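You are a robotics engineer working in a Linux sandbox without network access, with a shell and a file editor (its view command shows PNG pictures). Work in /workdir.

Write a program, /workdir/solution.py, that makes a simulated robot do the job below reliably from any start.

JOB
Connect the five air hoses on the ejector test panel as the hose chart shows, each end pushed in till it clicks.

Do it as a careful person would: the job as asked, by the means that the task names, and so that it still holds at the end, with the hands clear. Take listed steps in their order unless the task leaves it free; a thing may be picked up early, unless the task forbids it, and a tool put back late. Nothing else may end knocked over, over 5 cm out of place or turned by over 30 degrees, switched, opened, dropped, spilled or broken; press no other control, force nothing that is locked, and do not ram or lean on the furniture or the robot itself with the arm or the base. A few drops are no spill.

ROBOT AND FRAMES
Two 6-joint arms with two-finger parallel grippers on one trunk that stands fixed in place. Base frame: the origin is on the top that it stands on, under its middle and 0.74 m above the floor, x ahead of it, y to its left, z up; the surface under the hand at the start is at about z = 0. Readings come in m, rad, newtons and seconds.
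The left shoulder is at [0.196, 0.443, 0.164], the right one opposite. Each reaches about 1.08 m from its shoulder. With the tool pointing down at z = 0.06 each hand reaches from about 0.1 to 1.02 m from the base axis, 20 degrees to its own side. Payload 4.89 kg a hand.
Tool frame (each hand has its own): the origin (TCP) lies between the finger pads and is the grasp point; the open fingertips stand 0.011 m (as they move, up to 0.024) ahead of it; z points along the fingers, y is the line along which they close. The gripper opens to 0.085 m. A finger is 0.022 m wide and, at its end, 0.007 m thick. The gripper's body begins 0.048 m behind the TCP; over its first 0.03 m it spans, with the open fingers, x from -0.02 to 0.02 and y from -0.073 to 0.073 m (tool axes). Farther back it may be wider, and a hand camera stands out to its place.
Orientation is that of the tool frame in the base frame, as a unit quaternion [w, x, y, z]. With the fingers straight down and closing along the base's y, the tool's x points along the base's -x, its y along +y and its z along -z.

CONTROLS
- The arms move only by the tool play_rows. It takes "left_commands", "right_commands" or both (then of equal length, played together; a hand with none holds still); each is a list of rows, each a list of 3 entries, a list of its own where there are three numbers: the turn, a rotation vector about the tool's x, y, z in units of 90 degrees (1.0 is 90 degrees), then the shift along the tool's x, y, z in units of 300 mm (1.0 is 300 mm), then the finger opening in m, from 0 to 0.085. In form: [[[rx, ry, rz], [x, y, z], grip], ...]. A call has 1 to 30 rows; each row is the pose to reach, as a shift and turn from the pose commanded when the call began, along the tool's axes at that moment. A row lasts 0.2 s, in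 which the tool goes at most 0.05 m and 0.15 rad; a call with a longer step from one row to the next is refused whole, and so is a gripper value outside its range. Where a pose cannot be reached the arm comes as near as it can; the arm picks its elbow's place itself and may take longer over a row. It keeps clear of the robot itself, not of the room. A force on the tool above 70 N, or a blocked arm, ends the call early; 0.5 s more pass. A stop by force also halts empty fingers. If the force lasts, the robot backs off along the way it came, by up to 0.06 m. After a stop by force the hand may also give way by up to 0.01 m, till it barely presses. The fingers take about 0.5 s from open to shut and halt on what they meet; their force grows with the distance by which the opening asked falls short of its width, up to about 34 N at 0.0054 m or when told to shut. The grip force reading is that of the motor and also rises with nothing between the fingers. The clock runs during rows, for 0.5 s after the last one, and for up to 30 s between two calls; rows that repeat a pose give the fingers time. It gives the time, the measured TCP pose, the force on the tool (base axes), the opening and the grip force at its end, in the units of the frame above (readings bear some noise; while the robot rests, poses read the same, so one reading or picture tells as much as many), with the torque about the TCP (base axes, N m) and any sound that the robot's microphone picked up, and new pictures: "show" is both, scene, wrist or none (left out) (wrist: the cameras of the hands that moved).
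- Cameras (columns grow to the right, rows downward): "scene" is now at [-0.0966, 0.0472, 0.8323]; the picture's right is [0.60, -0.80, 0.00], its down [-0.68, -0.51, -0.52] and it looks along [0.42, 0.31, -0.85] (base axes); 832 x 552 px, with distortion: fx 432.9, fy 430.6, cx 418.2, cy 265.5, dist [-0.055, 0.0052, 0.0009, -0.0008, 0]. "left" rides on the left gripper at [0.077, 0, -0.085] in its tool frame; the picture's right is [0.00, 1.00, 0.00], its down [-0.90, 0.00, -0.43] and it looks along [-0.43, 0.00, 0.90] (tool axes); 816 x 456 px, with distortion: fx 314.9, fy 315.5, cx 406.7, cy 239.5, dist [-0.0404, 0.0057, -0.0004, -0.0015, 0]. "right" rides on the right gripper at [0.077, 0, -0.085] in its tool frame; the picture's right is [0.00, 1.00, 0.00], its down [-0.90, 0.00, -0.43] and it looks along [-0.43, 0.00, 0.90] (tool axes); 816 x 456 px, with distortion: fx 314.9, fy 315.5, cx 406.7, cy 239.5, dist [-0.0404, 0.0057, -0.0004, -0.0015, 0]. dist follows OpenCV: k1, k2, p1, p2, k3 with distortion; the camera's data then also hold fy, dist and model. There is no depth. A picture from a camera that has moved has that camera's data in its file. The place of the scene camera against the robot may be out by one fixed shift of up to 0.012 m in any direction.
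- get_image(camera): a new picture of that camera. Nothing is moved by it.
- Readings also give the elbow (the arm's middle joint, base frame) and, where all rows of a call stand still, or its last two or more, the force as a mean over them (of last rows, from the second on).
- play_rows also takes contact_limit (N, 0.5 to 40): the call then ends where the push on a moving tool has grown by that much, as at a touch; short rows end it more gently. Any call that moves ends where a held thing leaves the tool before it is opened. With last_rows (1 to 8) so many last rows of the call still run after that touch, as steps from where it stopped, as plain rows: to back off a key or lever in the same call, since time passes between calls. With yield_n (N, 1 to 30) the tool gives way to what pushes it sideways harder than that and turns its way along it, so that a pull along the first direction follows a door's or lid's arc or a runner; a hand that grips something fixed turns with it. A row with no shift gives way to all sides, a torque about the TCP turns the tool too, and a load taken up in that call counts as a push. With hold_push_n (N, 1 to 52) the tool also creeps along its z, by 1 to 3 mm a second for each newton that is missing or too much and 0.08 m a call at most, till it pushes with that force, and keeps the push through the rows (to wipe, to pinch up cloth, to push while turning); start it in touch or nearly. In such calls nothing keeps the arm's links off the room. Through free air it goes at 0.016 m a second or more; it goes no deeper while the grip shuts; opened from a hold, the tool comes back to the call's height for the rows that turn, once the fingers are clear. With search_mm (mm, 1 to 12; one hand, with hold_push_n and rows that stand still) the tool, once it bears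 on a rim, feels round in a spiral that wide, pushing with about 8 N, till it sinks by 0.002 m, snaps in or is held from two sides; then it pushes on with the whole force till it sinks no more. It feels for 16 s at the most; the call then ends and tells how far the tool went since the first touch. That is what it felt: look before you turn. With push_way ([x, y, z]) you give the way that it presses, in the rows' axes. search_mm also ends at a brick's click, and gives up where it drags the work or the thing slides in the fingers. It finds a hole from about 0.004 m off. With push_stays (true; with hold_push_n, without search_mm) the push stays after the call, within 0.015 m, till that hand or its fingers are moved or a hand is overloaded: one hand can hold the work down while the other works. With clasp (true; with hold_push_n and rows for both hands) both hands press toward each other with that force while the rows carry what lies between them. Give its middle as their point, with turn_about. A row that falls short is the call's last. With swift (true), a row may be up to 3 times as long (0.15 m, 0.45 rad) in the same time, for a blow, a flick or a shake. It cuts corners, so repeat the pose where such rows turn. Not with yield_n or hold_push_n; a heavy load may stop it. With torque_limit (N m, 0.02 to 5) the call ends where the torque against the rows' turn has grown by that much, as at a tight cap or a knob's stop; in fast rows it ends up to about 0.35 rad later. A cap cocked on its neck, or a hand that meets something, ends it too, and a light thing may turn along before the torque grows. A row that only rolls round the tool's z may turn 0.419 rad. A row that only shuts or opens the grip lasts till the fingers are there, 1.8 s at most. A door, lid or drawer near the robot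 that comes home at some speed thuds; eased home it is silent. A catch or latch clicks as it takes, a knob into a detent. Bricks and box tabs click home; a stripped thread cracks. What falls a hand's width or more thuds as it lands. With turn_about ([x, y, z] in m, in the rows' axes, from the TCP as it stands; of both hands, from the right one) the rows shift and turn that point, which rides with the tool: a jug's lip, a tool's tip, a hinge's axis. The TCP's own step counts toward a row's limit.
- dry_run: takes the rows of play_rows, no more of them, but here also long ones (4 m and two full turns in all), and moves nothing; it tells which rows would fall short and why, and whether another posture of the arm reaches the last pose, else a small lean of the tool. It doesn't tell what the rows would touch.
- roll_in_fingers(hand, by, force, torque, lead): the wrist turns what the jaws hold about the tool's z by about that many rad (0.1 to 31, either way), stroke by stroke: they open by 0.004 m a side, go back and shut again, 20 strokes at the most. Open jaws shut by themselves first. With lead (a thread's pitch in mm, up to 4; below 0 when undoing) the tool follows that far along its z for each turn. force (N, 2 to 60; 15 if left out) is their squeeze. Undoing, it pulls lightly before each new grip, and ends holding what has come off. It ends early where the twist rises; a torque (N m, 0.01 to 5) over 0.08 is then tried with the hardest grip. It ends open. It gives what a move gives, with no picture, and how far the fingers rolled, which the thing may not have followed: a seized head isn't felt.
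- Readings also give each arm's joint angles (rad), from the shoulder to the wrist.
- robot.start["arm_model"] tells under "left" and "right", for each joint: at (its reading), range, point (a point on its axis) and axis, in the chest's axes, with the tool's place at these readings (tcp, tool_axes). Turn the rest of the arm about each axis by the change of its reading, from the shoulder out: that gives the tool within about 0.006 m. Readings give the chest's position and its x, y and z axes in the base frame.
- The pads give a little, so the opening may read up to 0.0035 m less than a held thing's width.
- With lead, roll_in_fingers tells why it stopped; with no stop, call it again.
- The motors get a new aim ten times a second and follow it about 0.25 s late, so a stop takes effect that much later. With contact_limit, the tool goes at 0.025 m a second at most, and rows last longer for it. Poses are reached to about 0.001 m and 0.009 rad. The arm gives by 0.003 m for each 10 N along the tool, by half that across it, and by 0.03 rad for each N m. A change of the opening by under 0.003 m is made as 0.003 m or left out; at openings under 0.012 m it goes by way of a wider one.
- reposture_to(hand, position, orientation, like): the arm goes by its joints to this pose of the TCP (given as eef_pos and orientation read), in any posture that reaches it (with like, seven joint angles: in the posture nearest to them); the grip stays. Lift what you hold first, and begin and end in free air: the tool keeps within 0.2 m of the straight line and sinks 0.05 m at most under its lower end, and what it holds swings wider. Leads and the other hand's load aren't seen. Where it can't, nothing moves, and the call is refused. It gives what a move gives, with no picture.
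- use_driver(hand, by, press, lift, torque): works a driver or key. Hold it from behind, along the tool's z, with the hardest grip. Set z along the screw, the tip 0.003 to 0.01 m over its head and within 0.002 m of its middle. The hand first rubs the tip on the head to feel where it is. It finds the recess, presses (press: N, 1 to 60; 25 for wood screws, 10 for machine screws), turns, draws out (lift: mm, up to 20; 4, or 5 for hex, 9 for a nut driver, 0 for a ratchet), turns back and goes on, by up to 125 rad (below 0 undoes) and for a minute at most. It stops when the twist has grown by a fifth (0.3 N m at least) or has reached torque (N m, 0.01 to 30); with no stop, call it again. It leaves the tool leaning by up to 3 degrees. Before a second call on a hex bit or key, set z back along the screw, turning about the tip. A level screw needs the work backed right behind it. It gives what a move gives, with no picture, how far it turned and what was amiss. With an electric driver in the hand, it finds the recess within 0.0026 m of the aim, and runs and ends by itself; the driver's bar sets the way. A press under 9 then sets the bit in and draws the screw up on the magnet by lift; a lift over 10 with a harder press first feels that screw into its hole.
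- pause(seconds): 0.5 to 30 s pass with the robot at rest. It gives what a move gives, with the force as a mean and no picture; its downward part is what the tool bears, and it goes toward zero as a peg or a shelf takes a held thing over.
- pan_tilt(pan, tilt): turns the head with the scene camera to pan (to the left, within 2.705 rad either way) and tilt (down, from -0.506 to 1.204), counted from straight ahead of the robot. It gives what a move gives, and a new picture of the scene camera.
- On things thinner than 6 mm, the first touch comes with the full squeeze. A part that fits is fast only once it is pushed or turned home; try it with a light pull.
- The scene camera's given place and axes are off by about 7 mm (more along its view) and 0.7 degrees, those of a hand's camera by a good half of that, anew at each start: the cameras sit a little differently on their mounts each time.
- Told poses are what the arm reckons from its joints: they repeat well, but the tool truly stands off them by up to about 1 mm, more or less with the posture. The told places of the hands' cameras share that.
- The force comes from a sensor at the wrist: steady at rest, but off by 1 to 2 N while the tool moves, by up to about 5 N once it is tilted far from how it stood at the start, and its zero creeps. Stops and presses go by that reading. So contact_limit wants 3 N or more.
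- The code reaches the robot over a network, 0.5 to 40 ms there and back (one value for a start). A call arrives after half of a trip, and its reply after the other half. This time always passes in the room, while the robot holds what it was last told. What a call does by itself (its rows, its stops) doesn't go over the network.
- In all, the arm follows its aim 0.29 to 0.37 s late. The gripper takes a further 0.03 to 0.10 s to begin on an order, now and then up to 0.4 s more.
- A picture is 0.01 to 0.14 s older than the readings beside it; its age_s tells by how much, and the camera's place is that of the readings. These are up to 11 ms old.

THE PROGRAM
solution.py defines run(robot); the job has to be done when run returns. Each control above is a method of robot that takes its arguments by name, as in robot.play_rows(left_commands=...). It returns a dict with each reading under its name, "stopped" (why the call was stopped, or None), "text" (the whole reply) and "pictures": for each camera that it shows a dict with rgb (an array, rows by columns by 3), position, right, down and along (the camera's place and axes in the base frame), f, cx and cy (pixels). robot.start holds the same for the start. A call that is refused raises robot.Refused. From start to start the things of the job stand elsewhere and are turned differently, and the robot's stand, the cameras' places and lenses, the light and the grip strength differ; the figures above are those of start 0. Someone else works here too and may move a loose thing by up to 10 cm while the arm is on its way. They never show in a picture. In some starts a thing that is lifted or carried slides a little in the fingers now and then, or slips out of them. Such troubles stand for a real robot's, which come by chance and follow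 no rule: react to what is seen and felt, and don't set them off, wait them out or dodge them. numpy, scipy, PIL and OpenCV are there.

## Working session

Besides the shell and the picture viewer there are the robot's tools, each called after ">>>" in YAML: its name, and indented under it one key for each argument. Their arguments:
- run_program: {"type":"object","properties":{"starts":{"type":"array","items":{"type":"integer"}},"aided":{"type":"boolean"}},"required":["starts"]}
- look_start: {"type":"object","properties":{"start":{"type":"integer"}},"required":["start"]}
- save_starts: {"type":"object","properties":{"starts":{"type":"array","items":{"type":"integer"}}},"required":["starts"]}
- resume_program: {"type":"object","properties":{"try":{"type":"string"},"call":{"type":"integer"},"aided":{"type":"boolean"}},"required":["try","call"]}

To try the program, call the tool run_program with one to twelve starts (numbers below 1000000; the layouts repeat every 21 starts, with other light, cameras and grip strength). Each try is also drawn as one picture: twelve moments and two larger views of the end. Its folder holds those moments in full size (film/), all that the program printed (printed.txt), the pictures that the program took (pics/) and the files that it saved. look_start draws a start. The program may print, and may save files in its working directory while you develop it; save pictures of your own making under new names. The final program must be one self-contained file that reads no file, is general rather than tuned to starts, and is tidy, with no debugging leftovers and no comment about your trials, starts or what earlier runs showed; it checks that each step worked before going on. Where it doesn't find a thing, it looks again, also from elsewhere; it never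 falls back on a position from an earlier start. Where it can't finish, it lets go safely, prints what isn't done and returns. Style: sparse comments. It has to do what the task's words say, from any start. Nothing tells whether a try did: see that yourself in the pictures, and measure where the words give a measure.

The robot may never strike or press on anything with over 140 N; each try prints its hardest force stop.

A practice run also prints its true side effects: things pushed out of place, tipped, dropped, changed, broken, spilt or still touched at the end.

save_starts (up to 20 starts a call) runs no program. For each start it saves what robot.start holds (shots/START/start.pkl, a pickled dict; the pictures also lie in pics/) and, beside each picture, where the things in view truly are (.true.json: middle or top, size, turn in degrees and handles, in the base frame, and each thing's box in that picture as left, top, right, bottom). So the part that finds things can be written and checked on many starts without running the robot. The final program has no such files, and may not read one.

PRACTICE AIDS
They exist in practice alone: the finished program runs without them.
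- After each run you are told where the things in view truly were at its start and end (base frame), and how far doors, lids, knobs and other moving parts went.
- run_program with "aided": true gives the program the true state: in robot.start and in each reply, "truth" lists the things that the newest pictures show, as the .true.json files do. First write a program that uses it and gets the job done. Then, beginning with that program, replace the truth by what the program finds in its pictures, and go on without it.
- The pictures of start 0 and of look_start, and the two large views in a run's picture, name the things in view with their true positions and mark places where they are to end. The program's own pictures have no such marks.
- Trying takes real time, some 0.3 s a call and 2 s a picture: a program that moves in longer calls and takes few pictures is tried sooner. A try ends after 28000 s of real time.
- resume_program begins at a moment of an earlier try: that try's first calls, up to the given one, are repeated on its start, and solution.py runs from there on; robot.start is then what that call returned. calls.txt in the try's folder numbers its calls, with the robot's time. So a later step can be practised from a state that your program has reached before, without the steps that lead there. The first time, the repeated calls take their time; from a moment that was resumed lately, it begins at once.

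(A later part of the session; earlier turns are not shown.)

View /workdir/dev/m1.png

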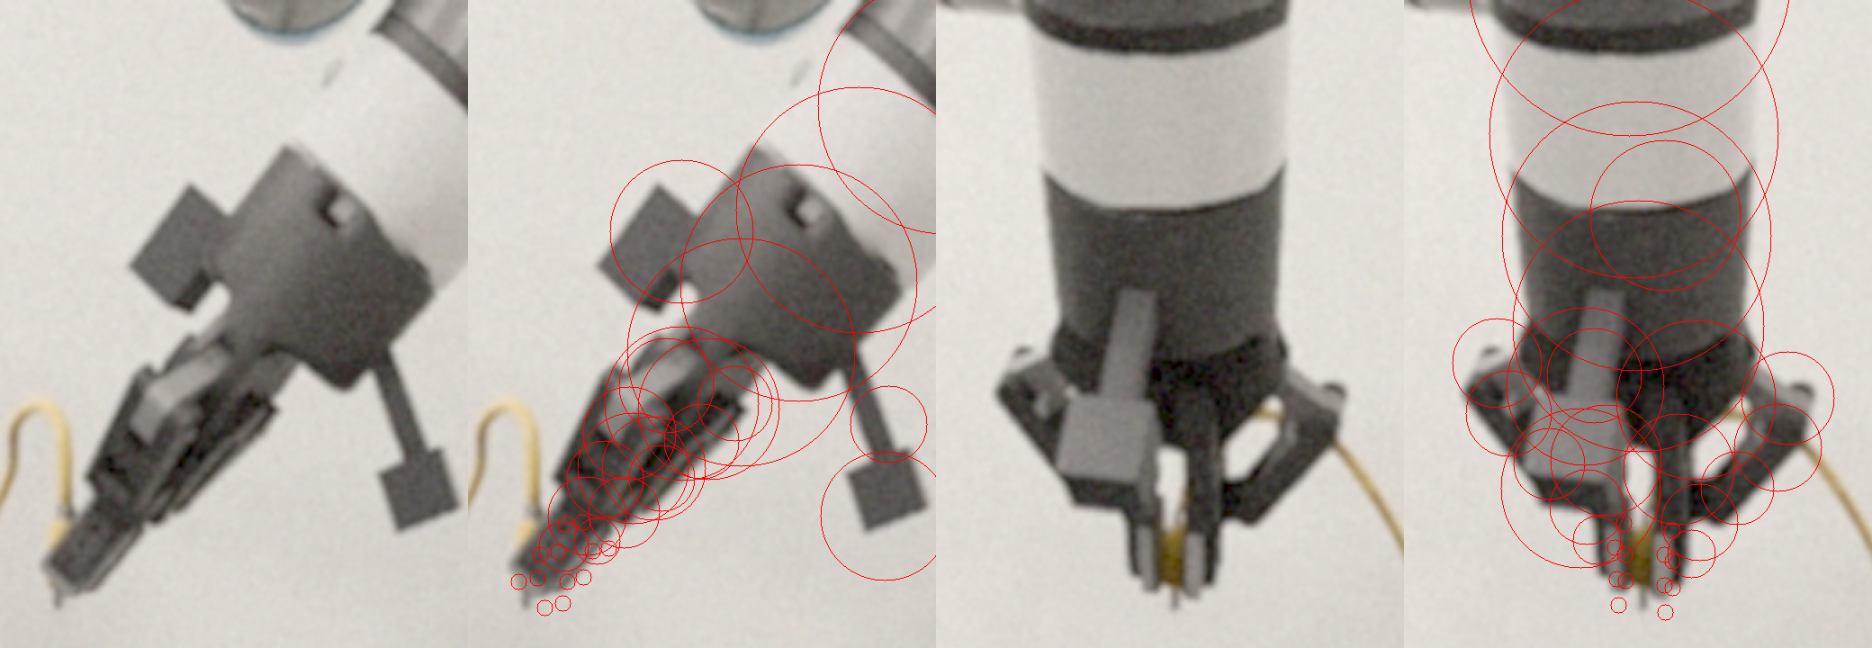

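```bash
cd /workdir; mkdir -p src; cat > src/a_geom.py <<'E'
"""Connects the five air hoses of the ejector test panel, with the left arm and its camera."""
import itertools

import cv2
import numpy as np
from scipy import ndimage
from scipy.optimize import least_squares
from scipy.spatial import cKDTree
from scipy.spatial.transform import Rotation

UP = np.array([0.0, 0.0, 1.0])

# The panel's frame lies on the table under port P, x toward the chart.
PORTS = {
    "P": (0.0, 0.0, 0.060), "AIR": (0.023, 0.085, 0.0645),
    "1A": (-0.05, 0.024, 0.060), "LEFT OUT": (-0.025, 0.135, 0.054),
    "2A": (-0.05, -0.024, 0.060), "RIGHT OUT": (-0.025, -0.135, 0.054),
    "1B": (-0.1, 0.024, 0.060), "LEFT BACK": (-0.095, 0.135, 0.054),
    "2B": (-0.1, -0.024, 0.060), "RIGHT BACK": (-0.095, -0.135, 0.054),
}

# Places along a hose end, from its middle toward its tip.
TIP, FRONT, CHAMFER, REAR, FERRULE = 0.018, 0.008, -0.016, -0.019, -0.025
SLEEVE_R, HOSE_R, HOSE_LENGTH, HOME_DEPTH = 0.0065, 0.003, 0.222, 0.009


def dot(a, b):
    return (a * b).sum(-1)


def norm(v):
    return np.linalg.norm(v, axis=-1)


def unit(v):
    v = np.asarray(v, float)
    return v / np.maximum(norm(v), 1e-12)[..., None]


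def across(v, axis):
    return unit(v - axis * dot(v, axis)[..., None])


def heading(angle):
    return np.stack([np.cos(angle), np.sin(angle), np.zeros_like(angle)], -1)


def azimuth(v):
    return np.arctan2(v[..., 1], v[..., 0])


def wrap(angle):
    return (angle + np.pi) % (2 * np.pi) - np.pi


def rotation(vector):
    return Rotation.from_rotvec(vector).as_matrix()


def turn_between(R0, R1):
    return Rotation.from_matrix(R0.T @ R1).as_rotvec()


def axes(x, z):
    return np.stack([x, np.cross(z, x), z], -1)


def line(start, end, step=0.02, turn=0.1):
    """Poses from start (left out) to end."""
    (p0, R0), (p1, R1) = start, end
    d = turn_between(R0, R1)
    n = max(1, int(np.ceil(max(norm(p1 - p0) / step, norm(d) / turn))))
    return [(p0 + (p1 - p0) * k / n, R0 @ rotation(d * k / n)) for k in range(1, n + 1)]


def to_segment(points, a, b):
    d = b - a
    t = np.clip(dot(points - a, d) / np.maximum(dot(d, d), 1e-12), 0, 1)
    return norm(points - a - d * t[..., None])


# ---------------------------------------------------------------- the left arm

BASE = np.array([0.06, 0.42, 0.164])
UPPER_ARM, FOREARM, WRIST_SIDE, WRIST, HAND = 0.425, 0.392, 0.134, 0.1, 0.2421
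JOINT_LOW = np.array([-2.2, -0.85, 0.3, -1.05, 0.35, -3.0])
JOINT_HIGH = np.array([1.25, 1.7, 2.8, 4.65, 2.8, 3.0])
CAMERA_AT = np.array([0.077, 0.0, -0.085])
CAMERA_LEAN = 0.445
FINGERTIP, FINGER_HALF = 0.024, 0.011


def links(q):
    q = np.asarray(q, float)
    out, side = heading(-q[..., 0]), heading(-q[..., 0] - np.pi / 2)

    def lean(a):
        return out * np.sin(a)[..., None] + UP * np.cos(a)[..., None]

    elbow = BASE + UPPER_ARM * lean(q[..., 1])
    wrist1 = elbow + FOREARM * lean(q[..., 1] + q[..., 2])
    pitch = q[..., 1] + q[..., 2] - q[..., 3]
    u = lean(pitch + np.pi / 2)
    z = side * np.cos(q[..., 4:5]) - lean(pitch) * np.sin(q[..., 4:5])
    x = np.cross(z, u) * np.sin(q[..., 5:6]) - u * np.cos(q[..., 5:6])
    wrist2 = wrist1 + WRIST_SIDE * side
    return {"side": side, "u": u, "elbow": elbow, "wrist1": wrist1, "wrist2": wrist2,
            "p": wrist2 + WRIST * u + HAND * z, "R": axes(x, z)}


def forward(q):
    parts = links(q)
    return parts["p"], parts["R"]


def inverse(p, R):
    """Joint angles for poses; NaN where a pose is out of reach."""
    x, z = R[..., 0], R[..., 2]
    w = p - HAND * z - BASE
    reach = norm(w[..., :2])
    with np.errstate(invalid="ignore", divide="ignore"):
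        yaw = azimuth(w) + np.arcsin(WRIST_SIDE / reach)
        out, side = heading(yaw), heading(yaw - np.pi / 2)
        pitch = np.arctan2(-dot(z, out), -z[..., 2])
        u = out * np.cos(pitch)[..., None] - UP * np.sin(pitch)[..., None]
        v = w - WRIST * u
        bend = np.arccos((dot(v, out) ** 2 + v[..., 2] ** 2 - UPPER_ARM ** 2 - FOREARM ** 2)
                         / (2 * UPPER_ARM * FOREARM))
        lift = np.arctan2(dot(v, out), v[..., 2]) - np.arctan2(
            FOREARM * np.sin(bend), UPPER_ARM + FOREARM * np.cos(bend))
        q = np.stack([-yaw, lift, bend, wrap(lift + bend - pitch - 1.8) + 1.8,
                      np.arccos(np.clip(dot(z, side), -1, 1)),
                      np.arctan2(dot(x, np.cross(z, u)), -dot(x, u))], -1)
        good = ((q > JOINT_LOW) & (q < JOINT_HIGH)).all(-1) & (reach > 0.175)
    return np.where(good[..., None], q, np.nan)


def hand_balls(opening):
    """Balls (x, y, z, radius) that cover the hand; the first twelve are the pads."""
    h = opening / 2
    tip = FINGERTIP - 0.013 * (max(opening - 0.02, 0) / 0.065) ** 2
    balls = [(x, s * (h + 0.0035), tip - z, 0.0037)
             for z in (0.003, 0.017, 0.033) for s in (-1, 1) for x in (-0.008, 0.008)]
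    for s in (-1, 1):
        balls += [(0, s * (h + 0.01), tip - 0.028, 0.01), (0, s * (h + 0.014), tip - 0.046, 0.015),
                  (0, s * (h / 2 + 0.034), -0.04, 0.016), (0, s * 0.052, -0.06, 0.017),
                  (0, s * 0.05, -0.08, 0.016), (0, s * 0.014, -0.045, 0.021), (0, s * 0.02, -0.075, 0.026)]
    balls += [(0, 0, z, 0.041) for z in (-0.11, -0.14, -0.17)]
    balls += [(0.083, 0, -0.096, 0.021), (0.058, 0, -0.115, 0.014),
              (-0.05, 0, -0.1, 0.021), (-0.05, 0, -0.117, 0.021)]
    return np.array(balls)


def arm_balls(parts):
    side, u, z = parts["side"], parts["u"], parts["R"][..., 2]
    rods = [(parts["p"] - 0.2 * z, parts["p"] - 0.262 * z, 0.046, 3),
            (parts["wrist2"] - 0.025 * u, parts["wrist2"] + 0.06 * u, 0.046, 3),
            (parts["wrist1"] - 0.02 * side, parts["wrist1"] + 0.09 * side, 0.046, 3),
            (parts["wrist1"], parts["elbow"], 0.046, 7),
            (parts["elbow"], parts["elbow"] + 0.15 * side, 0.066, 3)]
    centres = [a + (b - a) * t for a, b, _, n in rods for t in np.linspace(0, 1, n)]
    return np.stack(centres, -2), np.array([r for _, _, r, n in rods for _ in range(n)])


# ---------------------------------------------------------------- the room

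# Boxes in the panel's frame: x from, x to, y from, y to, top.
PANEL_BOXES = [
    (-0.156, 0.053, -0.179, 0.179, 0.008), (-0.135, 0.02, -0.048, 0.048, 0.047),
    (-0.138, -0.01, 0.12, 0.15, 0.041), (-0.138, -0.01, -0.15, -0.12, 0.041),
    (-0.14, -0.125, 0.113, 0.157, 0.041), (-0.14, -0.125, -0.157, -0.113, 0.041),
    (0.003, 0.043, 0.065, 0.105, 0.052), (0.04, 0.075, 0.075, 0.095, 0.04),
]
TRAY_BOX = (-0.3, 0.08, -0.9, -0.495, 0.07)
LEFT_WALL, BACK_WALL = 0.405, 0.39
CHART_FOOT, CHART_HALF, CHART_TOP, CHART_LEAN = 0.172, 0.213, 0.268, 0.6


class Room:
    def __init__(self, origin, yaw=0.0):
        self.origin, self.yaw = np.asarray(origin, float), yaw
        self.R = rotation(UP * yaw)
        self.plugged = {}
        self.hoses = {}

    def place(self, local):
        return self.origin + np.asarray(local) @ self.R.T

    def local(self, points):
        return (points - self.origin) @ self.R

    def port(self, name):
        return self.place(PORTS[name])

    def to_panel(self, points):
        v = self.local(points)
        x, y, z = v[..., 0], v[..., 1], v[..., 2]
        best = np.full(x.shape, 1.0)
        for x0, x1, y0, y1, top in PANEL_BOXES + [TRAY_BOX]:
            dx, dy = np.maximum(x0 - x, x - x1), np.maximum(y0 - y, y - y1)
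            best = np.minimum(best, outside(dx, dy, z - top))
        for name, (px, py, top) in PORTS.items():
            r = np.hypot(x - px, y - py)
            best = np.minimum(best, outside(r - 0.0085, z - top))
            if name in self.plugged:
                best = np.minimum(best, outside(r - SLEEVE_R, z - top - 0.034))
        return best

    def to_walls(self, points):
        v = self.local(points)
        x, y, z = v[..., 0], v[..., 1], v[..., 2]
        face = (CHART_FOOT - x) * np.cos(CHART_LEAN) + z * np.sin(CHART_LEAN)
        chart = np.maximum(outside(face, np.abs(y) - CHART_HALF), z - CHART_TOP)
        mast = outside(np.hypot(points[..., 0] + 0.02, points[..., 1]) - 0.11, points[..., 2] - 0.95)
        return np.minimum.reduce([chart, mast, LEFT_WALL - y, BACK_WALL - x])

    def clearance(self, q, opening):
        """Room to spare, beyond each part's margin, for each row of joint angles."""
        q = np.asarray(q, float)
        result = np.full(q.shape[:-1], -1.0)
        valid = ~np.isnan(q).any(-1)
        if not valid.any():
            return result
        parts = links(q[valid])
        hand = hand_balls(opening)
        arm, arm_radii = arm_balls(parts)
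        centres = np.concatenate([parts["p"][:, None] + hand[:, :3] @ parts["R"].swapaxes(1, 2), arm], 1)
        radii = np.r_[hand[:, 3], arm_radii]
        margin = np.r_[np.full(12, 0.001), np.full(len(hand) - 12, 0.003), np.full(len(arm_radii), 0.01)]
        table = centres[..., 2] - self.origin[2] - radii
        table[:, :12] = np.where(table[:, :12] > -0.0012, 0.05, table[:, :12])
        spare = np.minimum(np.minimum(self.to_panel(centres), self.to_walls(centres) - 0.005) - radii, table)
        spare = (spare - margin).min(1)
        side, n = parts["side"][:, None], len(hand) + 9
        elbow, far, far_radii = parts["elbow"][:, None], centres[:, :n], radii[:n]
        own = np.minimum.reduce([
            to_segment(far, BASE * [1, 1, 0], BASE + 0.02 * UP) - 0.075,
            to_segment(far, BASE, BASE + 0.15 * side) - 0.065,
            to_segment(far, BASE + 0.138 * side, elbow + 0.138 * side) - 0.052]) - far_radii
        fore = to_segment(centres[:, :len(hand)], elbow, parts["wrist1"][:, None]) - 0.045 - hand[:, 3]
        result[valid] = np.minimum.reduce([spare, own.min(1) - 0.022, fore.min(1) - 0.012])
        return result

    def brushing(self, p, R, opening, skip=()):
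        """How deep the hand would push into the known hoses."""
        points = [h for key, h in self.hoses.items() if key not in skip]
        if not points:
            return np.zeros(p.shape[:-1])
        hand = hand_balls(opening)
        centres = p[..., None, :] + hand[:, :3] @ R.swapaxes(-1, -2)
        distance = cKDTree(np.concatenate(points)).query(centres)[0]
        return np.maximum(hand[:, 3] + HOSE_R + 0.004 - distance, 0).max(-1)

    def route(self, start, goal, opening, floor=0.0):
        """A free path in joint space, with the TCP above floor; None if there is none."""
        slack = min(0.0, *self.clearance(np.array([start, goal]), opening)) - 1e-4
        low = min(floor, forward(start)[0][2], forward(goal)[0][2]) - 0.01

        def free(a, b):
            q = np.linspace(a, b, int(np.abs(b - a).max() / 0.04) + 2)
            p, R = forward(q)
            return (self.clearance(q, opening).min() >= slack and p[:, 2].min() >= low
                    and self.brushing(p, R, opening).max() <= touch)

        touch = self.brushing(*forward(np.array([start, goal])), opening).max() + 0.002
        if free(start, goal):
            return [start, goal]
        random = np.random.default_rng(0)
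        for spread in np.linspace(0.1, 0.9, 300):
            vias = [start + (goal - start) * t + random.normal(0, spread, 6) * [0.6, 0.6, 0.6, 1, 0.6, 0.6]
                    for t in ([0.5] if random.random() < 0.5 else [0.2, 0.8])]
            path = [start] + [np.clip(v, JOINT_LOW, JOINT_HIGH) for v in vias] + [goal]
            if all(free(a, b) for a, b in zip(path, path[1:])):
                return path
        return None


def outside(*gaps):
    """Signed distance from a body, given the signed gaps to its perpendicular faces."""
    return np.sqrt(sum(np.maximum(g, 0) ** 2 for g in gaps)) + np.minimum(np.maximum.reduce(gaps), 0)


def camera_pose(eye, target, away):
    """The tool pose whose camera looks from eye at target, with the fingers toward away."""
    along = unit(np.asarray(target, float) - eye)
    down = across(np.asarray(away, float), along)
    c, s = np.cos(CAMERA_LEAN), np.sin(CAMERA_LEAN)
    R = axes(-along * s - down * c, along * c - down * s)
    return eye - R @ CAMERA_AT, R
E
cat > src/b_arm.py <<'E'


# ---------------------------------------------------------------- moving

class Arm:
    def __init__(self, robot, room):
        self.robot, self.room = robot, room
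        self.reply = robot.start
        self.aim = self.pose
        self.grip = min(self.width, 0.085)
        self.mount = np.zeros(6)
        self.sounds = []

    @property
    def pose(self):
        w, x, y, z = self.reply["left_orientation"]
        return np.array(self.reply["left_eef_pos"]), Rotation.from_quat([x, y, z, w]).as_matrix()

    @property
    def joints(self):
        return np.delete(self.reply["left_joint angles"], 2)

    @property
    def width(self):
        return self.reply["left_grip_width"]

    @property
    def force(self):
        return np.array(self.reply.get("left_mean force", self.reply["left_contact_force"]))

    def listen(self, reply):
        self.reply = reply
        self.sounds += [text for text in reply["text"].split("\n") if text.startswith("heard")]

    def play(self, poses, grip=None, hold=0, loaded=False, **options):
        """Runs through poses; False if the arm was stopped or fell short."""
        if grip is not None:
            self.grip = grip
        poses = list(poses) or [self.aim]
        poses += poses[-1:] * hold
        for first in range(0, len(poses), 30):
            part = poses[first:first + 30]
            p0, R0 = self.aim
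            rows = [[(turn_between(R0, R) / (np.pi / 2)).tolist(), (R0.T @ (p - p0) / 0.3).tolist(), self.grip]
                    for p, R in part]
            self.listen(self.robot.play_rows(left_commands=rows, **options))
            self.aim = part[-1]
            p, R = self.pose
            astray = norm(p - self.aim[0]) > 0.004 or norm(turn_between(R, self.aim[1])) > 0.025
            if self.reply["stopped"] or (astray and not loaded):
                self.aim = self.pose
                return False
        return True

    def move(self, p, R=None, step=0.03, turn=0.1, **options):
        return self.play(line(self.aim, (p, self.aim[1] if R is None else R), step, turn), **options)

    def settle(self, p, R):
        """Takes out what is left between the aim and the reached pose."""
        for _ in range(2):
            at, turned = self.pose
            if norm(at - p) < 0.0005 and norm(turn_between(turned, R)) < 0.007:
                break
            self.aim = self.pose
            self.move(p, R, hold=2)

    def travel(self, p, R, floor=0.0, speed=1.0, grip=None, hold=1):
        """Goes to a pose by a free path."""
        goal = inverse(p, R)
        for _ in range(3):
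            opening = max(self.width, self.grip if grip is None else grip) if self.grip else self.width
            path = None if np.isnan(goal).any() else self.room.route(self.joints, goal, opening, floor)
            if path is None:
                return False
            q = np.concatenate([np.linspace(a, b, 200) for a, b in zip(path, path[1:])])
            at, turned = forward(q)
            cost = np.maximum.reduce([
                norm(np.diff(at, axis=0)) / 0.042, np.abs(np.diff(q, axis=0)).max(1) / 0.14,
                Rotation.from_matrix(turned[:-1].swapaxes(1, 2) @ turned[1:]).magnitude() / 0.125]) / speed
            total = np.r_[0, np.cumsum(cost)]
            picks = np.searchsorted(total, np.linspace(0, total[-1], int(total[-1]) + 2)[1:-1])
            if self.play([(at[i], turned[i]) for i in picks] + [(p, R)], grip=grip, hold=hold):
                return True
        return False

    def wait(self, seconds):
        self.listen(self.robot.pause(seconds=seconds))

    def look(self):
        return View(self.robot.get_image(camera="left")["pictures"]["left"], self.mount, self.pose, self.width)
E
cat > src/c_view.py <<'E'


# ---------------------------------------------------------------- pictures

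class View:
    def __init__(self, picture, mount, pose, opening):
        self.rgb, self.pose, self.opening = picture["rgb"], pose, opening
        self.told = (np.array(picture["position"], float), Rotation.from_matrix(
            np.array([picture["right"], picture["down"], picture["along"]], float).T).as_matrix())
        self.f = picture["f"]
        self.K = np.array([[self.f, 0, picture["cx"]], [0, picture["fy"], picture["cy"]], [0, 0, 1.0]])
        self.dist = np.array(picture["dist"], float)
        self.gray = cv2.GaussianBlur(self.rgb.astype(np.float32).mean(2), (0, 0), 0.6)
        self.maps = {}
        self.remount(mount)

    def remount(self, mount):
        p, R = self.told
        self.eye, self.R = p + R @ mount[:3], R @ rotation(mount[3:6])

    def depth(self, points):
        return (points - self.eye) @ self.R[:, 2]

    def project(self, points):
        c = (points - self.eye) @ self.R
        z = np.maximum(c[..., 2], 1e-3)
        x, y = np.clip(c[..., 0] / z, -2, 2), np.clip(c[..., 1] / z, -2, 2)
        k1, k2, p1, p2, k3 = self.dist
        r2 = x * x + y * y
        radial = 1 + r2 * (k1 + r2 * (k2 + r2 * k3))
        u = x * radial + 2 * p1 * x * y + p2 * (r2 + 2 * x * x)
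        v = y * radial + 2 * p2 * x * y + p1 * (r2 + 2 * y * y)
        return np.stack([self.K[0, 0] * u + self.K[0, 2], self.K[1, 1] * v + self.K[1, 2]], -1)

    def rays(self, pixels):
        flat = cv2.undistortPointsIter(np.asarray(pixels, float).reshape(-1, 1, 2), self.K, self.dist,
                                       None, None, (cv2.TERM_CRITERIA_COUNT, 20, 0)).reshape(-1, 2)
        return unit(np.c_[flat, np.ones(len(flat))] @ self.R.T)


def sample(image, pixels, beyond=np.nan):
    return ndimage.map_coordinates(image, [pixels[..., 1], pixels[..., 0]], order=1, cval=beyond)


def circle(radius, n=16):
    return radius * heading(np.arange(n) * 2 * np.pi / n)


def port_contrast(view, centres):
    """How much each place looks like a dark bore in a bright ring."""
    ring = sample(view.gray, view.project(centres[..., None, :] + circle(0.0055, 8)), 0.0)
    bore = sample(view.gray, view.project(centres[..., None, :] + circle(0.0012, 3)), 255.0)
    low = np.sort(ring, -1)[..., 1]
    return np.clip((low - bore.mean(-1)) / (low + 20), 0, 0.4) / 0.4


def find_panel(view):
    """The room whose ports match the picture best, or None."""
    xs, ys = np.arange(0.12, 0.56, 0.001), np.arange(0.14, 0.72, 0.001)
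    grid = np.stack(np.meshgrid(xs, ys, [0.0], indexing="ij"), -1)[:, :, 0]
    layers = {top: ndimage.gaussian_filter(ndimage.maximum_filter(port_contrast(view, grid + UP * top), 4), 1)
              for top in {p[2] for p in PORTS.values()}}
    best = (0.0, None)
    for yaw in np.arange(-0.3, 0.301, 0.0125):
        total = sum(ndimage.shift(layers[p[2]], -np.round((rotation(UP * yaw) @ p)[:2] / 0.001), order=0)
                    for p in PORTS.values())
        i, j = np.unravel_index(total.argmax(), total.shape)
        if total[i, j] > best[0]:
            best = (total[i, j], Room(grid[i, j], yaw))
    return best[1] if best[0] > 5 else None


def find_bore(view, centre, reach):
    """The pixel of the bore within reach of centre, or None."""
    offsets = np.arange(-reach, reach + 1e-6, 0.0005)
    near = centre + np.stack(np.meshgrid(offsets, offsets, [0.0]), -1).reshape(-1, 3)
    contrast = port_contrast(view, near)
    if contrast.max() < 0.6:
        return None
    centre = near[contrast > 0.9 * contrast.max()].mean(0)
    radii, spokes = np.arange(0.001, 0.0056, 0.0001), circle(1.0, 24)
    for _ in range(3):
        profile = sample(view.gray, view.project(centre + spokes[:, None] * radii[:, None]))
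        if np.isnan(profile).any():
            return None
        dark, bright = profile[:, :4].mean(), profile[:, -8:].mean(1, keepdims=True)
        edge = radii[0] + 0.0001 * np.clip(2.5 - 4 * (profile - dark) / np.maximum(bright - dark, 1), 0, 1).sum(1)
        shift = 2 * (spokes * edge[:, None]).mean(0)
        centre = centre + shift
    return view.project(centre) if np.std(edge - spokes @ shift) < 0.0003 else None


def calibrate(views, room):
    """Fits the camera's mount and the panel's place to the ports in all views."""
    x = np.r_[np.zeros(6), room.origin, room.yaw]
    for reach in (0.009, 0.003):
        seen = [(view, name, find_bore(view, room.port(name), reach)) for view in views for name in PORTS]
        seen = [s for s in seen if s[2] is not None]
        if len(seen) < 20:
            return None

        def misfit(x):
            trial = Room(x[6:9], x[9])
            for view in views:
                view.remount(x[:6])
            errors = [view.project(trial.port(name)) - pixel for view, name, pixel in seen]
            return np.r_[np.concatenate(errors), x[:3] / 0.02, x[3:6] / 0.03]

        x = least_squares(misfit, x, loss="soft_l1", f_scale=0.4, x_scale=0.001).x
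        error, room = np.median(np.abs(misfit(x))), Room(x[6:9], x[9])
    return (x[:6], room) if error < 0.8 else None
E
cat > dev/survey.py <<'E'

def run(robot):
    import pickle
    arm = Arm(robot, Room([0.37, 0.42, 0]))
    def snap(name):
        r = robot.get_image(camera='left')
        pickle.dump((r['pictures']['left'], arm.pose, arm.width, r.get('truth')), open(f'v_{name}.pkl', 'wb'))
        return View(r['pictures']['left'], arm.mount, arm.pose, arm.width)
    s = robot.start
    p = np.array(s['right_eef_pos']); d = np.diag([-1., 1, -1]) @ (np.array([0.5, -0.3, 0.32]) - p)
    n = int(norm(d) / 0.04) + 1
    robot.play_rows(right_commands=[[[0, 0, 0], list(d * k / n / 0.3), 0.085] for k in range(1, n + 1)])
    print(arm.travel(*camera_pose(np.array([0.3, 0.41, 0.36]), [0.3, 0.41, 0], [1, 0, 0]), floor=0.2, hold=2))
    views = [snap('top')]
    room = find_panel(views[0]); print(room.origin, room.yaw); arm.room = room
    for i, (eye, at, away) in enumerate([((-0.02, 0.17, 0.28), (-0.02, 0.06, 0), (0.7, -0.7, 0)), ((0.09, 0.0, 0.24), (-0.05, 0, 0.05), (0, -1, 0)),
                          ((-0.04, 0.0, 0.22), (-0.04, 0, 0), (1, 0.3, 0)), ((-0.02, -0.17, 0.28), (-0.02, -0.06, 0), (0.3, 1, 0))]):
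        ok = arm.travel(*camera_pose(room.place(eye), room.place(at), away), floor=0.15, hold=2); print(i, ok, arm.joints)
        views.append(snap(f'c{i}'))
    got = calibrate(views, room)
    arm.mount, arm.room = got; room = arm.room
    print('RESULT', np.round(arm.mount, 4), np.round(room.origin, 4), round(room.yaw, 4))
    for n, eye, at, away in [('r', (0.0, -0.28, 0.33), (0.0, -0.28, 0), (0, 1, 0)), ('chart', (0.0, 0, 0.33), (0.24, 0, 0.1), (1, 0, 0.5)), ('l', (0.0, 0.24, 0.33), (0.0, 0.28, 0), (0, -1, 0))]:
        ok = arm.travel(*camera_pose(room.place(eye), room.place(at), away), floor=0.15, hold=2); print(n, ok, arm.joints)
        snap(n)
    arm.play([], grip=0, hold=4); print('GRIP', arm.reply['left_gripper_force'], arm.width)
E
cat src/[abc]_*.py dev/survey.py > solution.py; cat > dev/t4.py <<'E'
import sys; sys.path.insert(0,'.')
from solution import *
np.set_printoptions(precision=2,suppress=True)
room=Room([0.37,0.42,0])
for eye,at,away in [((-0.07,0,0.36),(-0.07,0,0),(1,0,0)),((-0.02, 0.17, 0.28), (-0.02, 0.06, 0), (0.7, -0.7, 0)), ((0.09, 0.0, 0.24), (-0.05, 0, 0.05), (0, -1, 0)),((-0.04, 0.0, 0.22), (-0.04, 0, 0), (1, 0.3, 0)), ((-0.02, -0.17, 0.28), (-0.02, -0.06, 0), (0.3, 1, 0)),((0.0, -0.28, 0.33), (0.0, -0.28, 0), (0, 1, 0)), ((0.0, 0, 0.33), (0.24, 0, 0.1), (1, 0, 0.5)), ((0.0, 0.24, 0.33), (0.0, 0.28, 0), (0, -1, 0))]:
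  for o in ([0.37,0.45,0],[0.32,0.36,0]):
    room=Room(o); p,R=camera_pose(room.place(eye),room.place(at),away); q=inverse(p,R); print(p,q,room.clearance(q[None],0.085),end=' | ')
  print()
E
python3 dev/t4.py
```

```text
[0.33 0.45 0.25] [-0.44 -0.3   2.03  1.32  1.76 -0.4 ] [0.04] | [0.28 0.36 0.25] [-0.23 -0.43  2.1   1.24  1.67 -0.21] [0.05] | 
[0.37 0.56 0.19] [-0.7  -0.15  2.09  1.65  1.73 -1.49] [0.05] | [0.32 0.47 0.19] [-0.58 -0.36  2.23  1.57  1.7  -1.37] [0.02] | 
[0.39 0.42 0.15] [-0.06  0.09  2.02  1.5   2.05 -1.62] [0.05] | [0.34 0.33 0.15] [ 0.15  0.05  2.05  1.41  1.93 -1.44] [0.05] | 
[0.36 0.46 0.11] [-0.51 -0.08  2.23  1.72  1.66 -0.19] [0.04] | [0.31 0.37 0.11] [-0.33 -0.23  2.36  1.68  1.59 -0.04] [0.04] | 
[0.36 0.35 0.19] [-0.24 -0.4   2.26  1.72  1.55  1.05] [0.05] | [0.31 0.26 0.19] [ 0.05 -0.46  2.3   1.71  1.51  1.33] [0.05] | 
[0.37 0.2  0.22] [-0.07 -0.42  2.28  1.82  1.13  1.49] [0.05] | [0.32 0.11 0.22] [ 0.24 -0.41  2.31  2.01  1.14  1.84] [0.05] | 
[0.47 0.45 0.28] [-0.51 -0.44  2.2   2.08  1.4  -0.48] [0.01] | [0.42 0.36 0.28] [-0.28 -0.58  2.28  2.04  1.47 -0.26] [0.04] | 
[0.37 0.67 0.22] [-0.79 -0.31  2.38  2.49  1.96 -2.44] [0.05] | [0.32 0.58 0.22] [-0.66 -0.59  2.51  2.28  2.01 -2.31] [-0.03] | 
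```

```bash
cd /workdir && ls -la . src dev runs | head -100
```

```text
.:
total 60
drwxr-xr-x  8 agent agent  4096 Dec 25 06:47 .
drwxr-xr-x 22 root  root   4096 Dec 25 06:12 ..
drwxr-xr-x  2 agent agent  4096 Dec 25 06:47 dev
drwxr-xr-x  2 agent agent  4096 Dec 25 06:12 pics
drwxr-xr-x  9 agent agent  4096 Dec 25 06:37 runs
drwxr-xr-x 26 agent agent  4096 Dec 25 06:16 shots
-rw-r--r--  1 agent agent 22730 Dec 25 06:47 solution.py
drwxr-xr-x  2 agent agent  4096 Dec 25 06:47 src
drwxr-xr-x  3 agent agent  4096 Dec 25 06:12 start0

dev:
total 7096
drwxr-xr-x 2 agent agent    4096 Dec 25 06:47 .
drwxr-xr-x 8 agent agent    4096 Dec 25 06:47 ..
-rw-r--r-- 1 agent agent    4341 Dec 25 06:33 base.py
-rw-r--r-- 1 agent agent    1729 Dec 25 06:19 cam.py
-rw-r--r-- 1 agent agent    2359 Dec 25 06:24 kin.py
-rw-r--r-- 1 agent agent 1342194 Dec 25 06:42 m1.png
-rw-r--r-- 1 agent agent 3180923 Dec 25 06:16 m2.png
-rw-r--r-- 1 agent agent 2688848 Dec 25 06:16 m3.png
-rw-r--r-- 1 agent agent     749 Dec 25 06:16 mont.py
-rw-r--r-- 1 agent agent    1839 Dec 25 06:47 survey.py
-rw-r--r-- 1 agent agent    2166 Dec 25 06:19 t1.py
-rw-r--r-- 1 agent agent    1004 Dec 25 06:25 t2.py
-rw-r--r-- 1 agent agent    1263 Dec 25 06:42 t3.py
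-rw-r--r-- 1 agent agent     737 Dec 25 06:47 t4.py

runs:
total 36
drwxr-xr-x 9 agent agent 4096 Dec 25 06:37 .
drwxr-xr-x 8 agent agent 4096 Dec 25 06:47 ..
drwxr-xr-x 4 agent agent 4096 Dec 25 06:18 003_start0
drwxr-xr-x 4 agent agent 4096 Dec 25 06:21 004_start0
drwxr-xr-x 4 agent agent 4096 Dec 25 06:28 005_start0
drwxr-xr-x 4 agent agent 4096 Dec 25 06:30 006_start0
drwxr-xr-x 4 agent agent 4096 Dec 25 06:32 007_start0
drwxr-xr-x 4 agent agent 4096 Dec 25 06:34 008_start0
drwxr-xr-x 4 agent agent 4096 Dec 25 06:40 009_start0

src:
total 32
drwxr-xr-x 2 agent agent  4096 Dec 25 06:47 .
drwxr-xr-x 8 agent agent  4096 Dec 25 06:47 ..
-rw-r--r-- 1 agent agent 12039 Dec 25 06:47 a_geom.py
-rw-r--r-- 1 agent agent  3729 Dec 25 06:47 b_arm.py
-rw-r--r-- 1 agent agent  5123 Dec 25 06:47 c_view.py
```

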